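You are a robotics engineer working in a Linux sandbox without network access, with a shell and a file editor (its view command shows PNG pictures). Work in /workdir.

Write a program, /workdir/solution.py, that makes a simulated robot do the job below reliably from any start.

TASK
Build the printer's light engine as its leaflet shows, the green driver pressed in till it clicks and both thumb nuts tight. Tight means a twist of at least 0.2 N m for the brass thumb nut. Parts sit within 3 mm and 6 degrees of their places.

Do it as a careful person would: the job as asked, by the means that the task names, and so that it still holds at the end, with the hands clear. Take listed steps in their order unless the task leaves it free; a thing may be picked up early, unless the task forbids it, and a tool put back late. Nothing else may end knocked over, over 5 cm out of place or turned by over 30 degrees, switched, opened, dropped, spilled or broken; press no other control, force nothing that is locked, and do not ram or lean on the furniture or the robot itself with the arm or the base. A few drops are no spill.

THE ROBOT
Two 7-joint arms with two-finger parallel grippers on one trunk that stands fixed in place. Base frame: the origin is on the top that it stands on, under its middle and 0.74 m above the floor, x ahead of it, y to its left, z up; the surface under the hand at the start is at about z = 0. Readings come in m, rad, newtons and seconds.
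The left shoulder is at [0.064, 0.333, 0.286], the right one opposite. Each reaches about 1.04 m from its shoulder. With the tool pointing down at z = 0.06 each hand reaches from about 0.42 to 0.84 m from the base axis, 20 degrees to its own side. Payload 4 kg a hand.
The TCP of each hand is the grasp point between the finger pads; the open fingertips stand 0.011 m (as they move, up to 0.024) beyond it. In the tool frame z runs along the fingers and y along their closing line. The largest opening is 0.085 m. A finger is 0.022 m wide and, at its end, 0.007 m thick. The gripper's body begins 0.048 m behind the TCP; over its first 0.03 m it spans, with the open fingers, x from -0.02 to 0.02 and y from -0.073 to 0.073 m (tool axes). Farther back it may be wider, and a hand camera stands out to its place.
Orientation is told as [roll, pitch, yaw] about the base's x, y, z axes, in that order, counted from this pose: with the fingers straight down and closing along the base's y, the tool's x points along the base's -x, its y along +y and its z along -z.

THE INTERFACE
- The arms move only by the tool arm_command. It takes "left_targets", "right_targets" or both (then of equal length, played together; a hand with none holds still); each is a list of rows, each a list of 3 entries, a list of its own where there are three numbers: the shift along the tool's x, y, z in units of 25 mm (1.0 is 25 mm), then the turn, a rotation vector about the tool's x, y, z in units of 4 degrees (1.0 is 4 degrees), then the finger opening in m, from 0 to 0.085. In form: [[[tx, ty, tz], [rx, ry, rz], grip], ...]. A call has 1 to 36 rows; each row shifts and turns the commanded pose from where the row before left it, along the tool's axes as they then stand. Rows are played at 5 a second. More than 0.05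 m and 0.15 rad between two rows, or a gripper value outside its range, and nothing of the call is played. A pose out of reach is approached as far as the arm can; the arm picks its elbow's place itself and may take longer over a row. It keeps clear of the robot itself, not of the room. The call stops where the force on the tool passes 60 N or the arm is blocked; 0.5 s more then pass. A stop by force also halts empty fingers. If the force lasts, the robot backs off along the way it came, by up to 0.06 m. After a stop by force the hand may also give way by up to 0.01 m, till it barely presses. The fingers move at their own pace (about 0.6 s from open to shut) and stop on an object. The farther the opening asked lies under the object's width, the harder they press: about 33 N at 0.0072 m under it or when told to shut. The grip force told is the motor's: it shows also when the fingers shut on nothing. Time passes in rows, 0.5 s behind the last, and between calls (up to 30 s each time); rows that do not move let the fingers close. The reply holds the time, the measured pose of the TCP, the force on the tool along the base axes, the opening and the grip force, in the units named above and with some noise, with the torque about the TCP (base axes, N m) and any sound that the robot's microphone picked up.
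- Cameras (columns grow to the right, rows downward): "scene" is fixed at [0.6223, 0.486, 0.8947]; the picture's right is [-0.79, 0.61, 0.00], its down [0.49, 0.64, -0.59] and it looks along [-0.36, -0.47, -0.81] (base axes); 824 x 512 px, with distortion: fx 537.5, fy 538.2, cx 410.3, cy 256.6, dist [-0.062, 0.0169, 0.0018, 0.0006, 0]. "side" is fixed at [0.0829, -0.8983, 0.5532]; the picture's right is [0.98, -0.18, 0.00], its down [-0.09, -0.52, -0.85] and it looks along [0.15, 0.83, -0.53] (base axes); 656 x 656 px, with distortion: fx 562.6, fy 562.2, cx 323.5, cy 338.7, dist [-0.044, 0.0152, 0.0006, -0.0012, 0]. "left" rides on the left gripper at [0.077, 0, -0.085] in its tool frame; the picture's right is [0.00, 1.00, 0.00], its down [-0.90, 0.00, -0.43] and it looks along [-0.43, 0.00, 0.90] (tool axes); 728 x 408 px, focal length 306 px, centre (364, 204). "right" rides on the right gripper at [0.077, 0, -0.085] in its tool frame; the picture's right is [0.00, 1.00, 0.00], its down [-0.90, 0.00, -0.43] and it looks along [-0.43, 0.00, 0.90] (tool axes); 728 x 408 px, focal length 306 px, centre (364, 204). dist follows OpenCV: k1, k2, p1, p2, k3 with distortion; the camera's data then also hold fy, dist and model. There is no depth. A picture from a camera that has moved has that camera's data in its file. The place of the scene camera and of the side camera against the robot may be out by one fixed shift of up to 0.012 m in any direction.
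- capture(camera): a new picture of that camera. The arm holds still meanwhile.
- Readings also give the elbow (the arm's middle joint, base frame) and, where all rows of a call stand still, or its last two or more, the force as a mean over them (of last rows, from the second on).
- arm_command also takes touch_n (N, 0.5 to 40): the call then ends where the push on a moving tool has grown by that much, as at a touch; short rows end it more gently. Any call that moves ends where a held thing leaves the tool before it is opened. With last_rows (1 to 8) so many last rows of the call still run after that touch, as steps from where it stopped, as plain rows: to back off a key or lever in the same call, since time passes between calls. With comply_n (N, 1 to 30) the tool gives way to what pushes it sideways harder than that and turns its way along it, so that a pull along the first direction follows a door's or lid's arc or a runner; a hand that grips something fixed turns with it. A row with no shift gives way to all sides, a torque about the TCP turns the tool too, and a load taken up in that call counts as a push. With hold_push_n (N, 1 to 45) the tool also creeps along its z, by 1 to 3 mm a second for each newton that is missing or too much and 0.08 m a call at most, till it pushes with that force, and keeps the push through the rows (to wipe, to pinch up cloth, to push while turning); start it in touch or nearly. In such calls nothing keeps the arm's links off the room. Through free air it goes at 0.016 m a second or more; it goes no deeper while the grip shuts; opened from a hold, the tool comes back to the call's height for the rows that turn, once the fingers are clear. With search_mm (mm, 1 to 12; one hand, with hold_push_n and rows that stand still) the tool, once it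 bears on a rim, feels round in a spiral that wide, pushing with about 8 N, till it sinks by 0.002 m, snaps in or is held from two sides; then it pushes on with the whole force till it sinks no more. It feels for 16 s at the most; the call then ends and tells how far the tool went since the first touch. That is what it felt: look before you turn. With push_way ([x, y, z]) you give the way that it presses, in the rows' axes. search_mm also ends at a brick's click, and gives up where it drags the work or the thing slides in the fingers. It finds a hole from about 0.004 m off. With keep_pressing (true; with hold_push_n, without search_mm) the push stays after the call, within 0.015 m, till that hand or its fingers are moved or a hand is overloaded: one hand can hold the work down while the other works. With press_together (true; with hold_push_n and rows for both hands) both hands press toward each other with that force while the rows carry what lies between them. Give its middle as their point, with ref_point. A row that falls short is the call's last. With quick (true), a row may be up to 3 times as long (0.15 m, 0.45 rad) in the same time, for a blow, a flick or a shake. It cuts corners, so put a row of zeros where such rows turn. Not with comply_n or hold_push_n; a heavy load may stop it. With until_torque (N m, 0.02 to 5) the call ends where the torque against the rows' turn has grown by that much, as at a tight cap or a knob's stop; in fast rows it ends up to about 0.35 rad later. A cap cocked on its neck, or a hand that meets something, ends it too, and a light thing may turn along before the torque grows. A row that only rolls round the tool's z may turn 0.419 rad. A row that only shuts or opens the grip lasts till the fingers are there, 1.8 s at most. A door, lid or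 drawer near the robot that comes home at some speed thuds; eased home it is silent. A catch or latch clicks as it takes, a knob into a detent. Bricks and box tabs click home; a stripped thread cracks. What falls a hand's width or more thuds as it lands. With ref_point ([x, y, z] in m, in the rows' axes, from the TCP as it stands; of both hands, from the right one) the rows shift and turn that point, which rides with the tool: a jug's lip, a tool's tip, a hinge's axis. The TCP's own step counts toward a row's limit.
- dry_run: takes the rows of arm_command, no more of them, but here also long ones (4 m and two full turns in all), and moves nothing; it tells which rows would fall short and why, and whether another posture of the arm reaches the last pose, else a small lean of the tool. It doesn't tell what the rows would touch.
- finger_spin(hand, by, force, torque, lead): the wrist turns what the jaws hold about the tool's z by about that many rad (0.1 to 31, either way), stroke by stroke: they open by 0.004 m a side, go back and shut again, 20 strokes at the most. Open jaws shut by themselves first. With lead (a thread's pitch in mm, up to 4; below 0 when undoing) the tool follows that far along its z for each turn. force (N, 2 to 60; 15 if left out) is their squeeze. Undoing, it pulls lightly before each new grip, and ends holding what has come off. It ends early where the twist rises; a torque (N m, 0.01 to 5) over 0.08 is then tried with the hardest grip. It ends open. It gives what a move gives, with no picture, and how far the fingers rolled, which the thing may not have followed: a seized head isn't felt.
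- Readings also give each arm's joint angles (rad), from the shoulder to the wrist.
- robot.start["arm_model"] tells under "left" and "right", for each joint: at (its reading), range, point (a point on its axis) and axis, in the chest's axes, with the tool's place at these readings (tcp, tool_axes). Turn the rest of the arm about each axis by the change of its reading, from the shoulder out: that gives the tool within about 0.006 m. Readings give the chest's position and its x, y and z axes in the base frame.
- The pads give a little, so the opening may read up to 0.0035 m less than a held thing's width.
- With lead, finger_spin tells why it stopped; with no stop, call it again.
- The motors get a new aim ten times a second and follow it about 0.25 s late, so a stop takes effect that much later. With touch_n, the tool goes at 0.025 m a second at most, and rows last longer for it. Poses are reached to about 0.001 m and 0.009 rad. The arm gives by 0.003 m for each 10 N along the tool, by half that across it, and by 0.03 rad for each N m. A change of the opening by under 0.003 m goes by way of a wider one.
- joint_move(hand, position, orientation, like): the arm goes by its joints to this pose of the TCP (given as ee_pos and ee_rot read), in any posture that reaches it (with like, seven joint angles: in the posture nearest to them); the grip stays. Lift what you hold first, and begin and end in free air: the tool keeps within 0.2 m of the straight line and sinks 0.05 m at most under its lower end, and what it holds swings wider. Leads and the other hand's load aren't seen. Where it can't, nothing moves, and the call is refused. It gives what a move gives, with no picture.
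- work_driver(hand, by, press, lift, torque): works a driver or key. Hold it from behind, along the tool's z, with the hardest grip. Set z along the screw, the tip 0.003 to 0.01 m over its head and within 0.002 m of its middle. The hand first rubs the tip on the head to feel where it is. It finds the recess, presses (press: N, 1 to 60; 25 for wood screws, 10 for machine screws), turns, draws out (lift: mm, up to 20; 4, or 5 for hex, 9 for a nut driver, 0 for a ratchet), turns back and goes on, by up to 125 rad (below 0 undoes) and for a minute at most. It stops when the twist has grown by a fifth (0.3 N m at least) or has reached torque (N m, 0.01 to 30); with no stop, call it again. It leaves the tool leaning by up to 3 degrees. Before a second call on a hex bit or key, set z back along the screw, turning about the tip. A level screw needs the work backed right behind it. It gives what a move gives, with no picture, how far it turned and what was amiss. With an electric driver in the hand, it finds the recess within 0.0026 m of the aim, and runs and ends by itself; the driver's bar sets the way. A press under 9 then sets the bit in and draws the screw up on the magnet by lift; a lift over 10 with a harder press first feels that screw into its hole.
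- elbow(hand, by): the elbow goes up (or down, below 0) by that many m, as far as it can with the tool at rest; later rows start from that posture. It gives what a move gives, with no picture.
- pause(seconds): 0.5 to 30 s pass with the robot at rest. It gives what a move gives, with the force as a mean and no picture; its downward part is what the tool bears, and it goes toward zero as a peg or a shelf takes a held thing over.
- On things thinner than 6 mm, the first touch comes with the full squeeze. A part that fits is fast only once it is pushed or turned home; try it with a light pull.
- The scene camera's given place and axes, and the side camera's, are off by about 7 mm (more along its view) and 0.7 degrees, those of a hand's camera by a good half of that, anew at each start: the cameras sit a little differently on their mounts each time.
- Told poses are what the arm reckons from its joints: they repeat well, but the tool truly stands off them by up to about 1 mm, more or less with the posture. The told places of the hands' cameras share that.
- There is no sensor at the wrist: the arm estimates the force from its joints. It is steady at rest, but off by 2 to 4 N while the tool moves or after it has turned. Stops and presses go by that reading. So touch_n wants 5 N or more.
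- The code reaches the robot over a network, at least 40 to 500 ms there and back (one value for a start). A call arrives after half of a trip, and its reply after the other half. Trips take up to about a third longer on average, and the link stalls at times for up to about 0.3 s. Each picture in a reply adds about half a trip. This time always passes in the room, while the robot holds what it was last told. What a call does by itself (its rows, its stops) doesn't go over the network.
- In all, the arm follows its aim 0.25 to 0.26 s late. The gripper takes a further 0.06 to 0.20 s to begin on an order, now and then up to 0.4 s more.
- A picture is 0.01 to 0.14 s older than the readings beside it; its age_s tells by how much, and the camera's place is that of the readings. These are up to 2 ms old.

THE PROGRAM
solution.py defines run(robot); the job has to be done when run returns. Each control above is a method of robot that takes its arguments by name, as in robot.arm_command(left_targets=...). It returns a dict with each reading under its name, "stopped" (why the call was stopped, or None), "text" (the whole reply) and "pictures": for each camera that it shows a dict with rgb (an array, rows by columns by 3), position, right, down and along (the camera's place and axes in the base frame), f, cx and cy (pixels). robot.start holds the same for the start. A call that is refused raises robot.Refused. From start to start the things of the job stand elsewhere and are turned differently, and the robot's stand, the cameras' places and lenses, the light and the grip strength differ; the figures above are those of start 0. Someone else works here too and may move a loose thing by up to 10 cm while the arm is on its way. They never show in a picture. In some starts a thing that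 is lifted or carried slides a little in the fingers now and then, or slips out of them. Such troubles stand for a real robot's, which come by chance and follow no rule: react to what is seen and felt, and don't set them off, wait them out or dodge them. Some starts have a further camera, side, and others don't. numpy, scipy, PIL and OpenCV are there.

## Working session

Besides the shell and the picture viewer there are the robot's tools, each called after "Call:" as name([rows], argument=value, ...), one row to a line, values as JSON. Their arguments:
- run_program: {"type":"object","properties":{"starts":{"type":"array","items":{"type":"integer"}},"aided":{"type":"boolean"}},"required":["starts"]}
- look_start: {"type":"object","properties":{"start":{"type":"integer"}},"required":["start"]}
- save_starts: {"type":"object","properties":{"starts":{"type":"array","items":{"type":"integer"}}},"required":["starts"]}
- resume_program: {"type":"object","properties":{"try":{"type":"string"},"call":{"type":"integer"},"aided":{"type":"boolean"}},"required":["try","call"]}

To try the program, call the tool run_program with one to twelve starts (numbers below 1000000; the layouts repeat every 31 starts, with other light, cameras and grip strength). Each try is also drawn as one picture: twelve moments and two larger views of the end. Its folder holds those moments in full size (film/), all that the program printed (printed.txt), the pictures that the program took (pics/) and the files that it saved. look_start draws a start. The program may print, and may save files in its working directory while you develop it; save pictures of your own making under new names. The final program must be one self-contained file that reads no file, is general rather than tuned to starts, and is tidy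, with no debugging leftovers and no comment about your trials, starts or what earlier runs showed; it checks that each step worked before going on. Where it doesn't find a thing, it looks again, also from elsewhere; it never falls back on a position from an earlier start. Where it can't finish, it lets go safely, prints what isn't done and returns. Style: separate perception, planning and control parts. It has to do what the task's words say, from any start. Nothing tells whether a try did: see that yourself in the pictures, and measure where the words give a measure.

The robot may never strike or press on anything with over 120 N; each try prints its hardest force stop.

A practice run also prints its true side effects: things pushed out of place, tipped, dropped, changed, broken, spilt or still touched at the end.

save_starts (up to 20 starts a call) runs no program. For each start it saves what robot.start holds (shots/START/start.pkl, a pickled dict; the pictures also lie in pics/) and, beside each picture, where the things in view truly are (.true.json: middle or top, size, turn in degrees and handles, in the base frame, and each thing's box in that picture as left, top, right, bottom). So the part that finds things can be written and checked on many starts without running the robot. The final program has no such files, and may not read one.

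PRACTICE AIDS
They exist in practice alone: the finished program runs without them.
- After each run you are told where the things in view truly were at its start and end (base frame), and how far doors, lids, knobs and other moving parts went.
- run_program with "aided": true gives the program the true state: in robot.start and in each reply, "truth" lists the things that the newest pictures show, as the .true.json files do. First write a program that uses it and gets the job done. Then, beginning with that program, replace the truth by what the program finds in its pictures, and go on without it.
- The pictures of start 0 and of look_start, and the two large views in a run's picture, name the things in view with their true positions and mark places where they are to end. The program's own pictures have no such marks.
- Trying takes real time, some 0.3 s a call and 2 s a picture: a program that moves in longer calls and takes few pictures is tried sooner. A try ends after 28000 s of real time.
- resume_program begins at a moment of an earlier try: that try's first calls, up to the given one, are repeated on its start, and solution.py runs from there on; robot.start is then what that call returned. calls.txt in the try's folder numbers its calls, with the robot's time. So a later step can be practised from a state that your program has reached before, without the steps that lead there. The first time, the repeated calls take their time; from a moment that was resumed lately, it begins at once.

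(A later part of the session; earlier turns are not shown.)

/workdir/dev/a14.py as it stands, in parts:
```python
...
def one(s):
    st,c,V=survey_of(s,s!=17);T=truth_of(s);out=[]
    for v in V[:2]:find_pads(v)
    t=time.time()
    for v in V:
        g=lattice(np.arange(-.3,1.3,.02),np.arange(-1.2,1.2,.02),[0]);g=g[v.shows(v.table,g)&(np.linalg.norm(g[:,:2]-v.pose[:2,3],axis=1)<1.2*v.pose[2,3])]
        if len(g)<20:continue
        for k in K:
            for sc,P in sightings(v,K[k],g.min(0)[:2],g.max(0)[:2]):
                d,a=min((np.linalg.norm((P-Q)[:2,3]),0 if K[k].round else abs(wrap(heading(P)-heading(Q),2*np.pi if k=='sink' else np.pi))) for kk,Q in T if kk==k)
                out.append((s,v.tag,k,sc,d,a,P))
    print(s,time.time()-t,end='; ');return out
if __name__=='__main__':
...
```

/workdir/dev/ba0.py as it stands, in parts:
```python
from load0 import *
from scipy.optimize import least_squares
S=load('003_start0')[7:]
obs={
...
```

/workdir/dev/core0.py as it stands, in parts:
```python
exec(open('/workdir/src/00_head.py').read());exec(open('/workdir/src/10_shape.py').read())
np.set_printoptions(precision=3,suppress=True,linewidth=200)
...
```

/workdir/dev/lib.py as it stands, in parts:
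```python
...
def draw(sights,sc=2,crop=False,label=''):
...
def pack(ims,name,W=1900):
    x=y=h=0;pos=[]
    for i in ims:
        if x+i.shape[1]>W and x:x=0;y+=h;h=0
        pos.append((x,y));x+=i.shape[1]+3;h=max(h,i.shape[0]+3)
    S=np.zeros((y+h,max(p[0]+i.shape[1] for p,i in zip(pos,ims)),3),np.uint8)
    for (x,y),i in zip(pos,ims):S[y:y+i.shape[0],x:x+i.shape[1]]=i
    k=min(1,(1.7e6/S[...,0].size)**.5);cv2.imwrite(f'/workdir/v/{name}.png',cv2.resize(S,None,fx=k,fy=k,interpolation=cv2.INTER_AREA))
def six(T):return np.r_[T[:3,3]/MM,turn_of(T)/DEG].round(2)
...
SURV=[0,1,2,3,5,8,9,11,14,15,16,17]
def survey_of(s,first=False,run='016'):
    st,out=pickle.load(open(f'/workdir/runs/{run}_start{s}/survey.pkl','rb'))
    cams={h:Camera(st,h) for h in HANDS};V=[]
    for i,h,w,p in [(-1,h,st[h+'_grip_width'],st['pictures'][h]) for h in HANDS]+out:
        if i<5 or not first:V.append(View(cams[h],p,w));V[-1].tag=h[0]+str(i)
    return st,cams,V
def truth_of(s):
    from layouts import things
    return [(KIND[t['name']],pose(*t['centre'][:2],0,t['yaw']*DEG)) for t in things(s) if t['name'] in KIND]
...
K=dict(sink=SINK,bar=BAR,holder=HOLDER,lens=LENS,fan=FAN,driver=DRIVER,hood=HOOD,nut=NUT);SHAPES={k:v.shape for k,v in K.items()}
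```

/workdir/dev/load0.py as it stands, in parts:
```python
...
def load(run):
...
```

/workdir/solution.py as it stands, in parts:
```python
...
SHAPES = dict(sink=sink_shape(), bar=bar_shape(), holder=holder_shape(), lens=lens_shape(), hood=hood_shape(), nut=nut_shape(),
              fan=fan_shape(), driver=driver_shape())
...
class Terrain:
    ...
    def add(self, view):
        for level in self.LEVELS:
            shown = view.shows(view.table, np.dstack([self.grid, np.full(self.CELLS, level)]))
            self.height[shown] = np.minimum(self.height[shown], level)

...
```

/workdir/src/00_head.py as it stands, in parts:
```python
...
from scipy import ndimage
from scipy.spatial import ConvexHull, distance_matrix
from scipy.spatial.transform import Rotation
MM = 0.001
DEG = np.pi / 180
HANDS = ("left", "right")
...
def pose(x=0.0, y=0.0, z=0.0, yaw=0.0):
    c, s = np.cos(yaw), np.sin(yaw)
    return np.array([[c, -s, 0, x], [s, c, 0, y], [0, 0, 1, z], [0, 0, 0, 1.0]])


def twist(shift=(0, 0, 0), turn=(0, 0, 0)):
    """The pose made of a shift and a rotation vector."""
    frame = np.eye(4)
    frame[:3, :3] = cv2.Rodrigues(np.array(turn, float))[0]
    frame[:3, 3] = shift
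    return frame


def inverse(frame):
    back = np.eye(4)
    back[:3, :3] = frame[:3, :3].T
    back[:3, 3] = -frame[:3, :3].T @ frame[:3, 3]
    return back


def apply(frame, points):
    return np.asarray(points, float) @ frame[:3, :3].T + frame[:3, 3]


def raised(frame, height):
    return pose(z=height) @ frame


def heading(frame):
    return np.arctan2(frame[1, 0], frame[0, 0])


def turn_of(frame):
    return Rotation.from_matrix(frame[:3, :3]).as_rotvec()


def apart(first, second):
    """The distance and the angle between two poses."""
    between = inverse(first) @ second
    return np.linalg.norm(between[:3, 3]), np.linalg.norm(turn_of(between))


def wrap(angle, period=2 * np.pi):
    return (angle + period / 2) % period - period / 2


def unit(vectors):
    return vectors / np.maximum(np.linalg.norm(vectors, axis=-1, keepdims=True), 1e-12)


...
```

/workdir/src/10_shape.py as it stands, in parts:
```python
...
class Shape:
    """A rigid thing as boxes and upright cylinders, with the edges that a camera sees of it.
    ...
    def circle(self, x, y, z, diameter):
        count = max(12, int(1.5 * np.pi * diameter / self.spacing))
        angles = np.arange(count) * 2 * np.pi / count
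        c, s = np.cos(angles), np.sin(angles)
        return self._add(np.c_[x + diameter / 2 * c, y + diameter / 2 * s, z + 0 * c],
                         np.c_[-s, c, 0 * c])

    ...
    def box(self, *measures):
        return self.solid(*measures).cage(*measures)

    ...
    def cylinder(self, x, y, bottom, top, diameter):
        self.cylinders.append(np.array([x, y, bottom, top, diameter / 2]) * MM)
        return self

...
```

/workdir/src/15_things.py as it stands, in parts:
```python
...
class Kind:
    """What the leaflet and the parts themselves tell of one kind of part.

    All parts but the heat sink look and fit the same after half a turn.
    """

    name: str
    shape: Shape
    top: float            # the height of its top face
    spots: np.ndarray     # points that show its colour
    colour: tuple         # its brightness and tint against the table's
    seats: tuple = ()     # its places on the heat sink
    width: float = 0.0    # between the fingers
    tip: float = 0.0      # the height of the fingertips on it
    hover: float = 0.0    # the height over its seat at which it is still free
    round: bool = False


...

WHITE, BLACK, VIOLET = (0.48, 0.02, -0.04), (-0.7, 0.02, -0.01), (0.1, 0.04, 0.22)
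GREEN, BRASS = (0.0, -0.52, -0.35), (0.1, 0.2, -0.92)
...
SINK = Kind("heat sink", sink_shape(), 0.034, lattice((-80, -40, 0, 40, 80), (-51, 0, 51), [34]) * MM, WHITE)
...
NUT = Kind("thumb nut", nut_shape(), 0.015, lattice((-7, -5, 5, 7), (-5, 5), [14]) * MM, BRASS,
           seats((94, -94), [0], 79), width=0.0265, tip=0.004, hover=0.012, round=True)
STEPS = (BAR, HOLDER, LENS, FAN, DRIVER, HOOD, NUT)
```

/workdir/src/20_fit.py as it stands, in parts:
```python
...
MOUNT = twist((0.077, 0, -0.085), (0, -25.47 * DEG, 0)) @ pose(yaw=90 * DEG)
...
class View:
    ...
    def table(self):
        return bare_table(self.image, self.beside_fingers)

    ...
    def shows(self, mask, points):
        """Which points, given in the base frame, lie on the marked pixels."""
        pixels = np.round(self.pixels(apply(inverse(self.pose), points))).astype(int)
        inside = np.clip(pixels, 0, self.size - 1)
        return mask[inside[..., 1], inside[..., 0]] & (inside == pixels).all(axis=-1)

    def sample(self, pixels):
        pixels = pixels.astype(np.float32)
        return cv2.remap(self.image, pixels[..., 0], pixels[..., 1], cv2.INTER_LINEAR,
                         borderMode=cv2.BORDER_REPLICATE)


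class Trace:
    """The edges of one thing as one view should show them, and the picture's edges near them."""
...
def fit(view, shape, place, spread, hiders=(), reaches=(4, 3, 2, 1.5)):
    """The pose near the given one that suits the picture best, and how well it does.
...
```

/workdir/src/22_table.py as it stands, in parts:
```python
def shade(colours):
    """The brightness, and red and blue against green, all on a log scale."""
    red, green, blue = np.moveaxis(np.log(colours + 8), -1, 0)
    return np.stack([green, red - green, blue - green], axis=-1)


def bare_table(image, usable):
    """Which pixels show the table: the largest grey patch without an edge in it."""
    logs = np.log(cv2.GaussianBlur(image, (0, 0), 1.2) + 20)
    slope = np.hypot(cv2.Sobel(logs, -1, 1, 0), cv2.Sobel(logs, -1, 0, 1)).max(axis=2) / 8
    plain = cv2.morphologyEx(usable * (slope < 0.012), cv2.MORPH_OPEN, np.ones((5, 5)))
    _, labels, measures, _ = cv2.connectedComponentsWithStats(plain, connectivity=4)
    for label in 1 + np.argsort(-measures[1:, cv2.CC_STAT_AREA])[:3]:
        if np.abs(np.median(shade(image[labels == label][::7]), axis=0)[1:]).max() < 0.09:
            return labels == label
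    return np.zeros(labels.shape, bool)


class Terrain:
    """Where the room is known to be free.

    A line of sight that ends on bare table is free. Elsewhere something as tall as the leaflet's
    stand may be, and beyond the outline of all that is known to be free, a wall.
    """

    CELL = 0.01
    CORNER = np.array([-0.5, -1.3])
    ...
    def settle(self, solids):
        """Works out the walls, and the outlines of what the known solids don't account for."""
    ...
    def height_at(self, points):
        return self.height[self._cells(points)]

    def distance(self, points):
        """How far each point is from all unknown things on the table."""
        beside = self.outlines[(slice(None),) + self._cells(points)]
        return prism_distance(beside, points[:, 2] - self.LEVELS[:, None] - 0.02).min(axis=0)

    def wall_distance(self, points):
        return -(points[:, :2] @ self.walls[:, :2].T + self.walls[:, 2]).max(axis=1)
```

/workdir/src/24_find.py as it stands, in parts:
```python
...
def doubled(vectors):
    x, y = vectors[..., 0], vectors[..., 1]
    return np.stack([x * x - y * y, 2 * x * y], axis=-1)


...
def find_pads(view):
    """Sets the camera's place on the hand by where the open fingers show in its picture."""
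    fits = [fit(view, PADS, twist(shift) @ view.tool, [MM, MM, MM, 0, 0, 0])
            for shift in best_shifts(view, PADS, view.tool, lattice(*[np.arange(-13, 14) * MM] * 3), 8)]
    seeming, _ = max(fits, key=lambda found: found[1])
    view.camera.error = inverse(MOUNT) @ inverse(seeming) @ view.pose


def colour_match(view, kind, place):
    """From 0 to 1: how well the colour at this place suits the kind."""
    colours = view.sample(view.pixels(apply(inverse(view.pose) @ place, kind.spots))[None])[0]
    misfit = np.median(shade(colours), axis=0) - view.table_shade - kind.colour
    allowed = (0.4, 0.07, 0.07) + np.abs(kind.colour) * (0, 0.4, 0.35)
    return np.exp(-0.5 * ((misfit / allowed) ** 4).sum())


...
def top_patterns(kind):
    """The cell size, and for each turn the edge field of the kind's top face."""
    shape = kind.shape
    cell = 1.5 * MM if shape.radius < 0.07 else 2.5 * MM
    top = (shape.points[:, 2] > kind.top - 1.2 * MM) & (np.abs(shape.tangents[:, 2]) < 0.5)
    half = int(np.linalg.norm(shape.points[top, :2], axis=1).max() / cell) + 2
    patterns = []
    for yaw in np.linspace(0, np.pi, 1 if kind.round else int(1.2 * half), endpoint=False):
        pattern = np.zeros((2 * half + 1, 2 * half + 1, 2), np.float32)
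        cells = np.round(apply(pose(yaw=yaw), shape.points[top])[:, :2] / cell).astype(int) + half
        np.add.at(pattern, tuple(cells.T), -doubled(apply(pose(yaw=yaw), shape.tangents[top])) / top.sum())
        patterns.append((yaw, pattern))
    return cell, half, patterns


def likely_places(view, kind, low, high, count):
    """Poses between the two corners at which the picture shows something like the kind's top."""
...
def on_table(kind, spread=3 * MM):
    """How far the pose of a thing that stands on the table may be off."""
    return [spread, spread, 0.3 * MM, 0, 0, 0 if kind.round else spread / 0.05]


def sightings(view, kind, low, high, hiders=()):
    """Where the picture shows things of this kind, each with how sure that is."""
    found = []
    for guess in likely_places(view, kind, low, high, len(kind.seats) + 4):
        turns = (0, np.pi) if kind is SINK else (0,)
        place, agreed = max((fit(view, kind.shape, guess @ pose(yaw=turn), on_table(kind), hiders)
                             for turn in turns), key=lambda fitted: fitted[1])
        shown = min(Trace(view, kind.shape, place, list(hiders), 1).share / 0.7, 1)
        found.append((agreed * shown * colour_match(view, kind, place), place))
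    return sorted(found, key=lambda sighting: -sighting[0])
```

```bash
cd /workdir/dev && sed -i 's/usable \* (slope < 0.012)/np.uint8(usable \& (slope < 0.012))/' ../src/22_table.py && OMP_NUM_THREADS=1 python3 a14.py 2>&1 | tail -20
```

```text
sink 0 worst [(0.0, 0), (0.0, 1), (0.0, 2), (0.0, 3)] fp [(0.35, 8, 'r1', 391, 58), (0.33, 14, 'l-1', 422, 129), (0.32, 8, 'r1', 336, 58), (0.32, 5, 'r1', 419, 84), (0.32, 3, 'r1', 439, 166)]
bar 27 worst [(0.0, 0), (0.0, 1), (0.0, 1), (0.0, 3)] fp [(0.62, 11, 'r0', 41, 0), (0.56, 17, 'r-1', 44, 0), (0.49, 8, 'l0', 22, 0), (0.46, 8, 'l3', 41, 0), (0.45, 2, 'l0', 41, 0)]
holder 17 worst [(0.0, 0), (0.0, 0), (0.0, 1), (0.0, 2)] fp [(0.57, 11, 'l-1', 42, 0), (0.52, 2, 'l1', 40, 0), (0.51, 5, 'r1', 40, 0), (0.51, 2, 'l4', 15, 0), (0.5, 5, 'r1', 43, 0)]
lens 96 worst [(0.0, 0), (0.0, 0), (0.0, 0), (0.0, 0)] fp [(0.66, 11, 'r0', 10, 0), (0.49, 5, 'r2', 10, 0), (0.45, 0, 'r1', 9, 0), (0.42, 9, 'l0', 8, 0), (0.42, 5, 'r0', 8, 0)]
fan 10 worst [(0.0, 0), (0.0, 1), (0.0, 3), (0.0, 5)] fp [(0.65, 15, 'l3', 168, 9), (0.61, 15, 'l-1', 170, 9), (0.54, 5, 'l0', 374, 54), (0.53, 15, 'l-1', 222, 9), (0.52, 14, 'l4', 163, 53)]
driver 15 worst [(0.0, 1), (0.0, 5), (0.0, 8), (0.0, 11)] fp [(0.54, 16, 'l3', 18, 8), (0.45, 15, 'l3', 0, 14), (0.44, 17, 'l8', 26, 59), (0.41, 8, 'l0', 22, 36), (0.4, 2, 'l4', 15, 5)]
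hood 6 worst [(0.0, 0), (0.0, 1), (0.0, 2), (0.0, 3)] fp [(0.46, 8, 'r0', 17, 0), (0.31, 14, 'r1', 500, 81), (0.31, 14, 'l-1', 303, 35), (0.27, 14, 'r-1', 550, 49), (0.23, 16, 'l-1', 382, 70)]
nut 20 worst [(0.0, 0), (0.0, 0), (0.0, 2), (0.0, 3)] fp [(0.56, 17, 'r-1', 239, 0), (0.48, 5, 'r0', 417, 0), (0.47, 11, 'r0', 471, 0), (0.47, 2, 'l3', 300, 0), (0.44, 17, 'r9', 253, 0)]
```

```bash
cd /workdir/dev && python3 - <<'E'
p='/workdir/src/24_find.py';s=open(p).read()
s=s.replace('''        np.add.at(pattern, tuple(cells.T), -doubled(apply(pose(yaw=yaw), shape.tangents[top])) / top.sum())
''','''        normals = apply(pose(yaw=yaw + np.pi / 2), shape.tangents[top])
        np.add.at(pattern, tuple(cells.T), doubled(normals[:, 1::-1]) / top.sum())
''')
open(p,'w').write(s)
E
sed -i "s/end='; ')/end='; ',flush=True)/; s/print(s,time.time()-t/print(s,round(time.time()-t)/" a14.py; OMP_NUM_THREADS=1 python3 a14.py 2>&1 | tail -20
```

```text
2 26; 0 34; 3 33; 1 33; 9 27; 5 36; 11 34; 8 35; 16 28; 14 31; 15 27; 17 36; sink 48 worst [(0.63, 15), (0.68, 5), (0.7, 2), (0.73, 1)] fp [(0.49, 14, 'l0', 9, 0), (0.47, 5, 'r0', 21, 0), (0.46, 11, 'l1', 18, 0), (0.45, 14, 'l3', 18, 0), (0.42, 15, 'l0', 14, 0)]
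bar 75 worst [(0.59, 15), (0.61, 1), (0.61, 15), (0.62, 3)] fp [(0.63, 16, 'l0', 13, 0), (0.62, 16, 'l0', 11, 0), (0.62, 11, 'r0', 41, 0), (0.6, 17, 'r-1', 27, 0), (0.6, 3, 'r1', 12, 0)]
holder 96 worst [(0.49, 17), (0.5, 14), (0.57, 1), (0.68, 1)] fp [(0.66, 9, 'l-1', 41, 0), (0.65, 5, 'r0', 43, 0), (0.64, 0, 'l3', 43, 0), (0.61, 16, 'l3', 40, 0), (0.61, 0, 'r1', 43, 0)]
lens 231 worst [(0.62, 1), (0.65, 0), (0.66, 2), (0.67, 1)] fp [(0.75, 3, 'l1', 9, 0), (0.72, 15, 'r3', 9, 0), (0.7, 3, 'l1', 14, 0), (0.67, 11, 'r0', 10, 0), (0.59, 11, 'r0', 9, 0)]
fan 29 worst [(0.67, 5), (0.74, 1), (0.8, 3), (0.81, 8)] fp [(0.8, 17, 'r-1', 687, 33), (0.69, 16, 'r0', 416, 2), (0.67, 17, 'r9', 414, 45), (0.64, 17, 'r9', 420, 45), (0.59, 17, 'r10', 393, 45)]
driver 33 worst [(0.65, 1), (0.74, 5), (0.77, 15), (0.79, 11)] fp [(0.67, 3, 'l3', 11, 0), (0.66, 14, 'l-1', 16, 1), (0.63, 17, 'l9', 22, 0), (0.54, 16, 'l3', 18, 8), (0.45, 15, 'l3', 15, 4)]
hood 54 worst [(0.76, 1), (0.76, 9), (0.78, 15), (0.81, 2)] fp [(0.61, 0, 'l-1', 32, 0), (0.55, 14, 'r-1', 17, 0), (0.55, 3, 'l1', 10, 0), (0.52, 3, 'r-1', 24, 0), (0.51, 17, 'l1', 15, 0)]
nut 63 worst [(0.34, 9), (0.43, 15), (0.71, 3), (0.78, 0)] fp [(0.8, 3, 'l1', 11, 0), (0.65, 2, 'l3', 282, 0), (0.63, 11, 'r0', 459, 0), (0.6, 5, 'r3', 417, 0), (0.6, 0, 'l0', 410, 0)]
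```

```bash
cd /workdir/dev && cat > a15.py <<'E'
from lib import *
R=pickle.load(open('/tmp/det.pkl','rb'));ims=[];C={}
def V(s,tag):
    if s not in C:
        C[s]=survey_of(s)[2]
        for v in C[s][:2]:find_pads(v)
    return [v for v in C[s] if v.tag==tag][0]
for k,n in(('fan',3),('nut',4)):
    for r in sorted([r for r in R if r[2]==k and r[4]>.05],key=lambda r:-r[3])[:n]:ims.append(draw([(V(*r[:2]),SHAPES[k],r[6],[])],4,True,'%s %s %.2f'%(r[0],r[1],r[3])))
for s in(9,15):
    P=[P for k,P in truth_of(s) if k=='nut' and P[0,3]<.1][0];V(s,'l0')
    for v in C[s]:
        if Trace(v,NUT.shape,P,[],1).share>.5:
            Q,a=fit(v,NUT.shape,P,on_table(NUT));ims.append(draw([(v,NUT.shape,Q,[]),(v,NUT.shape,Q@pose(.03,.03),[]),(v,NUT.shape,Q@pose(-.03,-.03),[])][:1],6,True,'%s %.2f %.2f'%(v.tag,a,colour_match(v,NUT,Q))))
# pole
FOOT=Shape(4).cylinder(0,0,0,95,96).circle(0,0,0,96).circle(0,0,50,96).box(-20,0,90,120,200,68)
for tag in('l0','r0','l10','r11'):ims.append(draw([(V(15,tag),FOOT,np.eye(4),[])],2.5,True))
pack(ims,'a',1300)
E
python3 a15.py
```

```text
(no output)
```

View /workdir/v/a.png

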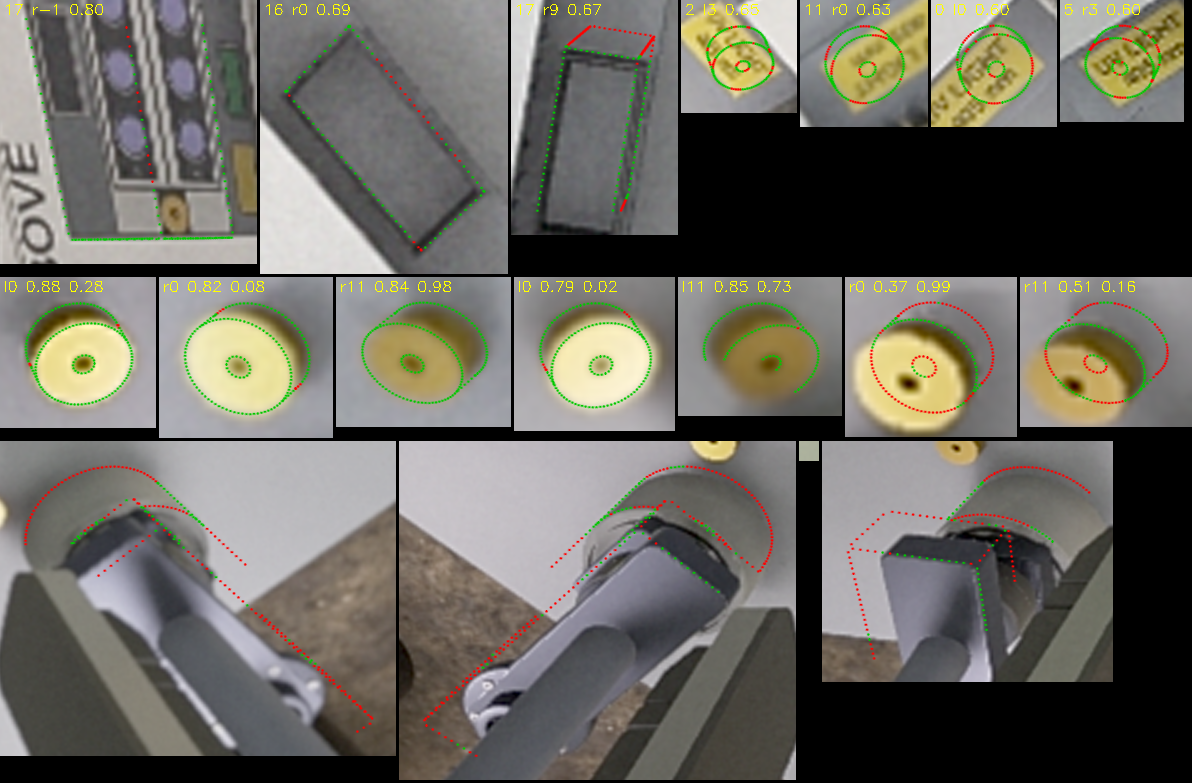

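```bash
cd /workdir && python3 - <<'E'
p='/workdir/src/15_things.py';s=open(p).read()
i=s.index('WHITE, BLACK');j=s.index('PADS = ')
s=s[:i]+'''WHITE = (0.15, -0.04, -0.1), (0.9, 0.07, 0.04)
BLACK = (-1.8, -0.06, -0.09), (-0.25, 0.08, 0.08)
VIOLET = (-0.3, -0.02, 0.14), (0.45, 0.1, 0.35)
GREEN = (-0.5, -0.9, -0.6), (0.4, -0.25, -0.15)
BRASS = (-0.7, 0.0, -1.3), (0.9, 0.35, -0.25)

'''+s[j:]
s=s.replace("# its brightness and tint against the table's","# the least and the most of its shade against the table's")
open(p,'w').write(s)
p='/workdir/src/24_find.py';s=open(p).read()
s=s.replace('''    misfit = np.median(shade(colours), axis=0) - view.table_shade - kind.colour
    allowed = (0.4, 0.07, 0.07) + np.abs(kind.colour) * (0, 0.4, 0.35)
    return np.exp(-0.5 * ((misfit / allowed) ** 4).sum())
''','''    seen = np.median(shade(colours), axis=0) - view.table_shade
    return np.exp(-(((seen - np.clip(seen, *kind.colour)) / (0.2, 0.06, 0.06)) ** 2).sum())
''')
i=s.index('def sightings(')
s=s[:i]+'''class Sighting:
    """Something in one picture that may be a thing of this kind, standing on the table."""

    def __init__(self, view, kind, guess, hiders):
        self.view, self.kind = view, kind
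        place, agreed = max((fit(view, kind.shape, guess @ pose(yaw=turn), on_table(kind), hiders)
                             for turn in ((0, np.pi) if kind is SINK else (0,))), key=lambda found: found[1])
        shown = min(Trace(view, kind.shape, place, [], 1).share / 0.7, 1)
        self.sureness = agreed * shown * colour_match(view, kind, place)
        self.top = inverse(view.pose) @ raised(place, kind.top)
        self.place = self.place_if((0, 0, 0))

    def place_if(self, turn):
        """Where it stands if the camera is turned about the fingers by this much."""
        camera = self.view.tool @ twist(turn=turn) @ MOUNT @ self.view.camera.error
        top = camera @ self.top
        ray = top[:3, 3] - camera[:3, 3]
        x, y, _ = camera[:3, 3] + ray * (self.kind.top - camera[2, 3]) / ray[2]
        return pose(x, y, 0, heading(top))


def sightings_in(view, kind, low, high, hiders=()):
    """What the picture shows of this kind between the two corners, the surest first."""
    guesses = likely_places(view, kind, low, high, len(kind.seats) + 4)
    kept = []
    for sighting in sorted((Sighting(view, kind, guess, hiders) for guess in guesses),
                           key=lambda sighting: -sighting.sureness):
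        if sighting.sureness > 0.3 and not overlaps(kind, sighting.place,
                                                    [(kind.shape, other.place) for other in kept]):
            kept.append(sighting)
    return kept


def overlaps(kind, place, solids):
    """Whether, seen from above, a thing there would reach into the bounds of one of the solids."""
    points = apply(place, kind.shape.points * 0.7)
    for shape, where in solids:
        reach = np.abs(shape.points[shape.points[:, 2] < 0.02, :2]).max(axis=0)
        if (np.abs(apply(inverse(where), points)[:, :2]) < reach).all(axis=1).any():
            return True
    return False


def aim_cameras(cameras, groups):
    """Turns the cameras about the fingers so that the sightings in each group fall together."""
    def scatter(turns):
        turn = dict(zip(cameras, turns.reshape(-1, 3)))
        places = [np.array([one.place_if(turn[one.view.camera])[:2, 3] for one in group]) for group in groups]
        return np.concatenate([turns / 0.01] + [(xy - xy.mean(axis=0)).ravel() / (0.7 * MM) for xy in places])

    turns = least_squares(scatter, np.zeros(3 * len(cameras)), loss="soft_l1", x_scale=0.01).x
    for camera, turn in zip(cameras, turns.reshape(-1, 3)):
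        camera.error = inverse(MOUNT) @ twist(turn=turn) @ MOUNT @ camera.error
'''
open(p,'w').write(s)
p='/workdir/src/00_head.py';s=open(p).read()
s=s.replace('from scipy.spatial import','from scipy.optimize import least_squares\nfrom scipy.spatial import')
open(p,'w').write(s)
E
cat > src/26_scene.py <<'E'


@dataclasses.dataclass(eq=False)
class Thing:
    kind: Kind
    place: np.ndarray
    seat: np.ndarray = None    # its pose on the heat sink, once it sits there


class Scene:
    """The things of the job, where they were last seen, and the terrain round them."""

    def __init__(self, start):
        free = [(x, y, 0) for x in (-0.2, 0.1) for y in (-0.395, 0.395)]
        free += [picture["position"] for picture in start["pictures"].values()]
        free += [start[hand + point] for hand in HANDS for point in ("_ee_pos", "_elbow")]
        self.terrain = Terrain(free)
        self.things = []

    @property
    def sink(self):
        return self.of(SINK)[0]

    def of(self, kind):
        return [thing for thing in self.things if thing.kind is kind]

    def lacking(self, kind):
        return max(len(kind.seats), 1) - len(self.of(kind))

    def solids(self, *left_out):
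        return [(thing.kind.shape, thing.place) for thing in self.things if thing not in left_out]

    def move_sink(self, place):
        self.sink.place = place
        for thing in self.things:
            if thing.seat is not None:
                thing.place = place @ thing.seat


class Survey:
    """Gathers the things that the scene lacks from pictures taken high over the table."""

    def __init__(self, scene):
        self.scene = scene
        self.kinds = sorted(filter(scene.lacking, (SINK,) + STEPS), key=lambda kind: -kind.shape.radius)
        self.sightings = []

    def add(self, view):
        terrain = self.scene.terrain
        terrain.add(view)
        cells = np.c_[terrain.grid.reshape(-1, 2), np.zeros(terrain.height.size)]
        steep = np.linalg.norm(cells - view.pose[:3, 3], axis=1) < 1.55 * view.pose[2, 3]
        cells = cells[steep & view.shows(view.table, cells), :2]
        if len(cells) > 80:
            for kind in self.kinds:
                self.sightings += sightings_in(view, kind, cells.min(axis=0), cells.max(axis=0))

    def calibrate(self, cameras):
        aim_cameras(cameras, [group for _, group in self.groups(0.02)])
        for sighting in self.sightings:
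            sighting.place = sighting.place_if((0, 0, 0))

    def groups(self, within=0.006):
        """The things found, each with its sightings."""
        found, solids = [], self.scene.solids()
        for kind in self.kinds:
            alike = [one for one in self.sightings if one.kind is kind]
            groups = [sorted((other for other in alike if distance(other.place, one.place) < within),
                             key=lambda other: -other.sureness) for one in alike]
            wanted = len(found) + self.scene.lacking(kind)
            for group in sorted(groups, key=weight_of, reverse=True):
                place = group[0].place
                if (len(found) < wanted and weight_of(group) > 0.05 and not overlaps(kind, place, solids)
                        and self.scene.terrain.surrounds(kind.shape, place)):
                    found.append((Thing(kind, place), group))
                    solids.append((kind.shape, place))
        return found


def weight_of(sightings):
    return sum(sighting.sureness ** 4 for sighting in sightings)
E
python3 - <<'E'
p='/workdir/src/22_table.py';s=open(p).read()
s=s.replace('''    def distance(self, points):''','''    def surrounds(self, shape, place):
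        """Whether a fair part of the ground round a thing was seen to be bare table."""
        outline = shape.points * (1, 1, 0)
        return (self.height_at(apply(place, outline + 0.022 * unit(outline))) == 0).mean() > 0.25

    def distance(self, points):''')
open(p,'w').write(s)
p='/workdir/src/00_head.py';s=open(p).read()
i=s.index('def apart(');j=s.index('def wrap(')
s=s[:i]+'''def distance(first, second):
    return np.linalg.norm(first[:3, 3] - second[:3, 3])


def angle_between(first, second):
    return np.linalg.norm(turn_of(inverse(first) @ second))


'''+s[j:]
open(p,'w').write(s)
E
cd dev; cat > a16.py <<'E'
from lib import *
from multiprocessing import Pool
cv2.setNumThreads(1)
cal=pickle.load(open('/tmp/cal.pkl','rb'))
def one(s):
    st,c,V=survey_of(s,s!=17);T=truth_of(s)
    for v in V[:2]:find_pads(v)
    sc=Scene(st);su=Survey(sc)
    for v in V:su.add(v)
    su.calibrate(list(c.values()))
    for v in V[:2]:find_pads(v)
    su.calibrate(list(c.values()))
    G=su.groups();sc.things=[g[0] for g in G];sc.terrain.settle(sc.solids())
    err=[min((distance(t.place,Q)*1000,0 if t.kind.round else abs(wrap(heading(t.place)-heading(Q),2*np.pi if k=='sink' else np.pi))/DEG) for k,Q in T if K[k] is t.kind) for t in sc.things]
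    sc.lacking=lambda k:20;sc2=sc.things;sc.things=[];X=[(t.kind.name,round(float(weight_of(g)),2)) for t,g in su.groups() if min(distance(t.place,Q) for k,Q in T if K[k] is t.kind)>.005];sc.things=sc2;del sc.lacking
    print(s,len(G),np.max(err,0).round(1),'min w %.2f'%min(weight_of(g) for t,g in G),X,[six(MOUNT@c[h].error@inverse(MOUNT@twist(cal[s,h,False][:3],cal[s,h,False][3:]))).round(1).tolist() for h in HANDS],flush=True)
    pickle.dump((sc.terrain.height,[(t.kind.name,t.place) for t in sc.things],{h:c[h].error for h in HANDS}),open(f'/workdir/dev/scene{s}.pkl','wb'))
    T=sc.terrain;w=T.wall_distance(T.grid.reshape(-1,2)).reshape(T.CELLS)>0
    im=np.dstack([255-T.height*600]*3);im[~w,0]=0;im[T.outlines[0]<0,1]*=.6
    return cv2.resize(np.uint8(im[::-1,::-1])[30:165,30:230],None,fx=2,fy=2,interpolation=0)
if __name__=='__main__':pack(Pool(2).map(one,SURV),'a',1250)
E
OMP_NUM_THREADS=1 python3 a16.py 2>&1 | tail -20
```

```text
2 16 [1.6 0.7] min w 0.42 [('fan', 0.08), ('thumb nut', 0.06)] [[0.2, 0.1, 0.2, -0.0, -0.1, 0.0], [-0.1, 0.6, 0.5, 0.1, -0.0, 0.0]]
0 14 [2.4 0.6] min w 0.26 [] [[0.2, 0.1, 0.2, -0.0, -0.0, 0.1], [0.7, 0.3, -0.2, -0.0, -0.1, -0.0]]
3 16 [1.8 0.8] min w 0.27 [('fan', 0.05)] [[0.5, 0.5, 0.4, -0.0, -0.1, 0.0], [0.0, -0.1, -0.5, 0.1, 0.0, -0.1]]
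1 16 [2.8 3.7] min w 0.18 [('lamp bar', 0.06)] [[-0.7, 0.4, 0.2, -0.0, 0.1, 0.0], [-0.2, -0.1, 0.8, 0.0, -0.0, -0.1]]
9 16 [1.6 0.5] min w 0.15 [('fan', 0.08), ('fan', 0.06)] [[-0.2, 0.1, 0.1, -0.0, 0.0, 0.0], [-0.2, -0.2, 0.3, -0.0, -0.0, 0.0]]
5 16 [1.2 0.5] min w 0.26 [('lamp bar', 0.09), ('fan', 0.06)] [[-0.2, -0.6, -0.0, -0.0, 0.0, -0.0], [-0.3, -0.0, -0.0, -0.0, -0.0, 0.0]]
11 16 [2.  0.7] min w 0.34 [('lamp bar', 0.06), ('fan', 0.08), ('thumb nut', 0.06)] [[1.0, 1.1, 0.6, 0.3, -0.3, 0.0], [0.1, 0.3, 0.3, 0.0, -0.1, 0.0]]
8 16 [613.   56.7] min w 0.23 [('lamp bar', 0.07), ('lamp bar', 0.05), ('fan', 0.23), ('fan', 0.05), ('thumb nut', 0.06)] [[0.1, 0.1, 0.2, -0.0, -0.0, 0.0], [-0.1, -0.2, -0.1, -0.1, -0.1, 0.1]]
16 16 [3.8 0.7] min w 0.32 [('fan', 0.14), ('thumb nut', 0.09), ('thumb nut', 0.07)] [[-0.3, -0.3, -0.6, -0.0, 0.1, 0.0], [0.2, -0.4, -0.0, -0.1, -0.1, -0.1]]
14 16 [2.6 0.5] min w 0.06 [('fan', 0.09), ('fan', 0.06), ('fan', 0.06)] [[-0.2, 0.2, -0.1, 0.0, 0.0, 0.0], [-0.2, -0.5, -0.1, -0.1, -0.0, -0.0]]
15 16 [2.4 0.7] min w 0.12 [('fan', 0.08)] [[0.3, -0.7, 0.3, -0.1, -0.1, 0.0], [2.2, -1.9, 1.6, -0.4, -0.4, 0.1]]
17 16 [1.4 0.6] min w 0.52 [] [[0.0, -0.0, -0.2, 0.0, -0.0, 0.0], [0.3, -0.2, -0.3, -0.1, -0.0, 0.1]]
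```

View /workdir/v/a.png

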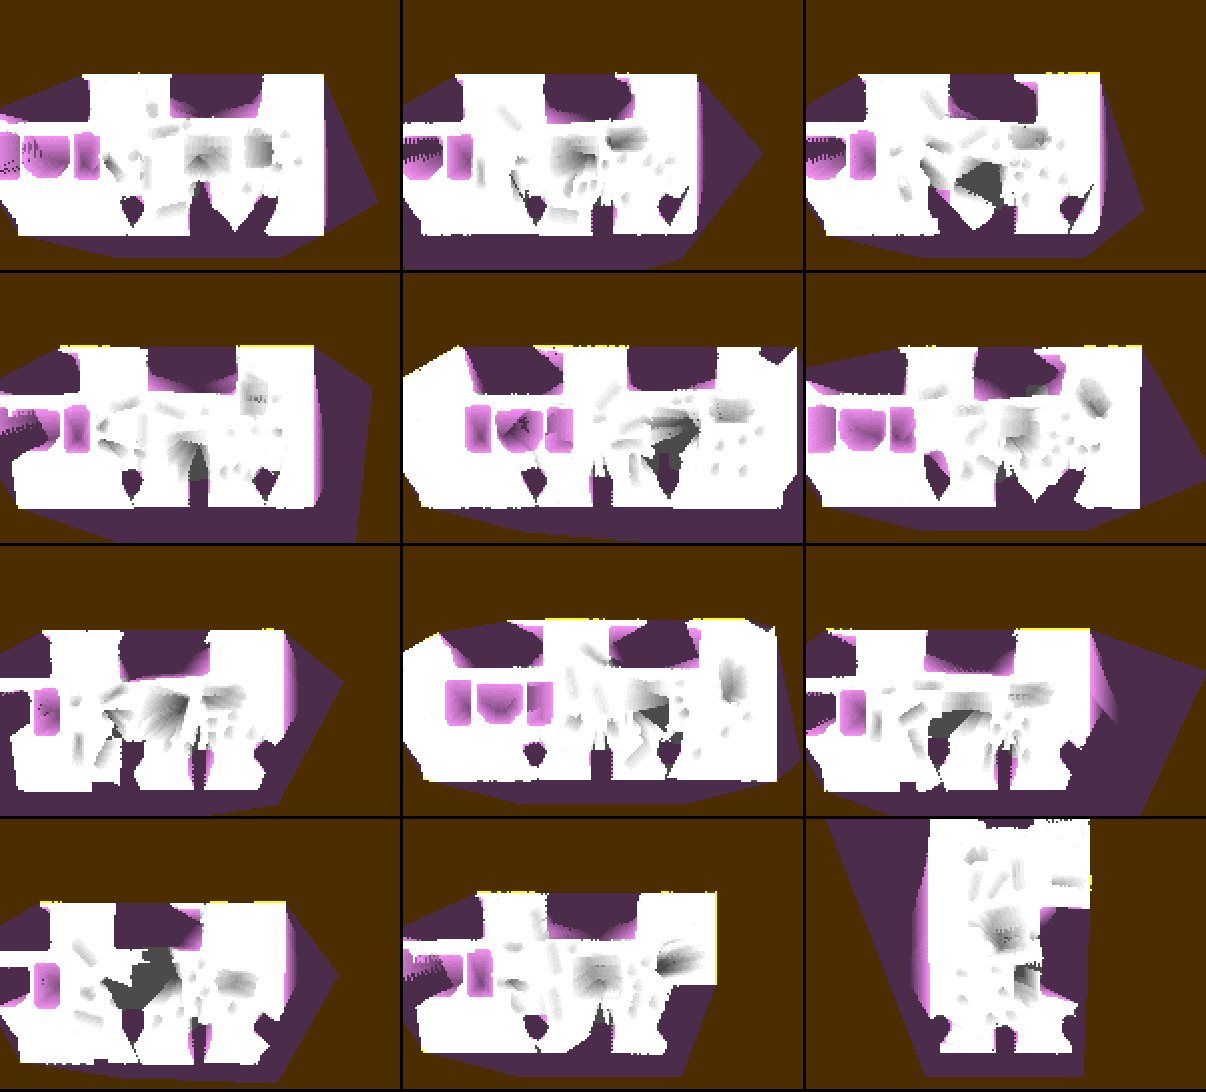

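```bash
cd /workdir && python3 - <<'E'
p='/workdir/src/22_table.py';s=open(p).read()
i=s.index('    for label in 1 +');j=s.index('class Terrain')
s=s[:i]+'''    areas = measures[:, cv2.CC_STAT_AREA]
    shades = {label: np.median(shade(image[labels == label][::5]), axis=0)
              for label in np.argsort(-areas) if label and areas[label] > 300}
    greys = [seen for seen in list(shades.values())[:3] if np.abs(seen[1:]).max() < 0.09]
    return np.isin(labels, [label for label, seen in shades.items()
                            if greys and np.linalg.norm((seen - greys[0]) / (0.35, 0.025, 0.025)) < 1])


'''+s[j:]
s=s.replace("the largest grey patch without an edge in it.","the largest plain grey patch, and those like it.").replace('.mean() > 0.25','.mean() > 0.15')
open(p,'w').write(s)
p='/workdir/src/26_scene.py';s=open(p).read()
s=s.replace('''        self.sightings = []
''','''        self.views, self.sightings = [], []
''').replace('''        steep = np.linalg.norm(cells - view.pose[:3, 3], axis=1) < 1.55 * view.pose[2, 3]
        cells = cells[steep & view.shows(view.table, cells), :2]
        if len(cells) > 80:
''','''        cells = cells[view.overlooks(cells) & view.shows(view.table, cells), :2]
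        if len(cells) > 80:
            self.views.append(view)
''').replace('weight_of(group) > 0.05','self.weight(group) > 0.06').replace('key=weight_of','key=self.weight')
i=s.index('\n\ndef weight_of')
s=s[:i]+'''
    def weight(self, group):
        """The evidence of these sightings, less that of the pictures that lack one."""
        middle = raised(group[0].place, group[0].kind.top)[:3, 3]
        missed = {view for view in self.views if view.overlooks(middle)} - {one.view for one in group}
        return sum(one.sureness ** 4 for one in group) - 0.035 * len(missed)
'''
open(p,'w').write(s)
p='/workdir/src/20_fit.py';s=open(p).read()
s=s.replace('''    def sample(self, pixels):''','''    def overlooks(self, points):
        """Which points it shows steeply from above."""
        steep = np.linalg.norm(points - self.pose[:3, 3], axis=-1) < 1.55 * self.pose[2, 3]
        return steep & self.shows(self.beside_fingers, points)

    def sample(self, pixels):''')
open(p,'w').write(s)
E
cd dev; sed -i 's/weight_of/su.weight/g; s/,\[six(MOUNT.*for h in HANDS\],flush/,flush/' a16.py; OMP_NUM_THREADS=1 python3 a16.py 2>&1 | tail -20; grep -h -i "spin\|off \|joint" ../runs/01[234]_start0/printed.txt | cut -c1-330 | tail -22; tail -n 12 ../runs/012_start0/calls.txt
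```

```text
2 16 [1.5 0.7] min w 0.42 []
0 16 [2.4 0.6] min w 0.25 []
3 16 [1.8 0.8] min w 0.24 []
1 16 [2.7 3.7] min w 0.18 []
9 16 [2.  1.5] min w 0.15 []
5 16 [1.2 0.5] min w 0.29 []
11 16 [2.  0.7] min w 0.34 [('fan', 0.08)]
8 15 [2.2 0.4] min w 0.27 []
16 16 [3.9 0.7] min w 0.32 []
14 16 [2.6 0.5] min w 0.06 []
15 16 [2.4 0.8] min w 0.22 []
17 16 [1.4 0.6] min w 0.52 [('fan', 0.17)]
  held [-0.42  0.06  0.97  0.02 -0.19  0.  ] 0.8468509766415758 sink [-1.2268 -0.8483 -1.3     1.4627] 0.560951716205744 off [-0.9   1.21 18.45 -0.05 -0.33 -0.08]
  held [-0.73  0.04  1.34  0.04 -0.26  0.  ] 0.8502183962840343 sink [-1.0925 -0.763  -1.0892  1.6627] 0.5699698529902226 off [-0.01  0.32 12.39 -0.03 -0.39 -0.08]
  off [-1.01  0.9   7.52 -0.07 -0.26 -0.08]
  off [-1.01  0.9   7.52 -0.07 -0.26 -0.08] [0.646, 0.339, -0.026, 2.213, 0.014, 0.59, -0.909]
r spin 328.8 z111.6 err [ 0.2  0.3 -0.5] [    3.    -3. -2854.] F [-3.7, -2.6, 1.3] [0.42, -0.35, 0.14] w 0.0393 0.0 None ['fingers rolled: 6.004', 'strokes: 3']
  off [   0.22    0.83    7.02   -0.58    0.19 -163.6 ] [1.489, 0.531, 1.126, 2.239, -0.696, 0.784, -2.971]
r spin 388.2 z110.3 err [ 0.5  0.6 -1.8] [   -1.    -7. -2283.] F [-4.8, -2.1, -0.6] [0.32, -0.59, -0.02] w 0.0393 0.0 None ['fingers rolled: 12.008', 'strokes: 5']
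  off [  -0.24    0.9     5.72   -0.36    0.33 -130.88] [1.436, 0.494, 1.028, 2.236, -0.632, 0.74, -2.48]
r spin 449.8 z109.2 err [-1.   0.3 -1. ] [   1.   -4. -875.] F [-4.3, -5.0, -0.5] [0.74, -0.38, 0.09] w 0.0393 0.0 None ['fingers rolled: 13.439', 'strokes: 5']
r spin 474.8 z108.6 err [ 0.3 -0.1 -1.6] [   5.   -6. -740.] F [-4.5, -4.1, 0.5] [0.58, -0.48, 0.19] w 0.0393 0.0 None ['fingers rolled: 3.002', 'strokes: 3']
r spin 526.7 z107.3 err [-0.9  0.8 -1.1] [   0.   13. 1873.] F [-2.1, -1.0, 1.1] [0.17, -0.24, -0.22] w 0.0393 0.0 the twist at the wrist rose to the torque asked for ['fingers rolled: 5.341', 'strokes: 4']
r spin 539.1 z107.1 err [-0.9  0.5 -1.3] [   0.   12. 1770.] F [-2.2, -0.5, 0.4] [-0.05, -0.29, -0.2] w 0.0393 0.1 the twist at the wrist rose to the torque asked for ['fingers rolled: 0.035', 'strokes: 2']
142 294.5 s arm_command
143 300.0 s joint_move
144 301.4 s arm_command
145 301.8 s capture
146 303.2 s arm_command
147 303.5 s capture
148 305.5 s arm_command
149 305.9 s capture
150 328.8 s finger_spin
151 329.1 s capture
152 388.2 s finger_spin
153 388.6 s capture
```

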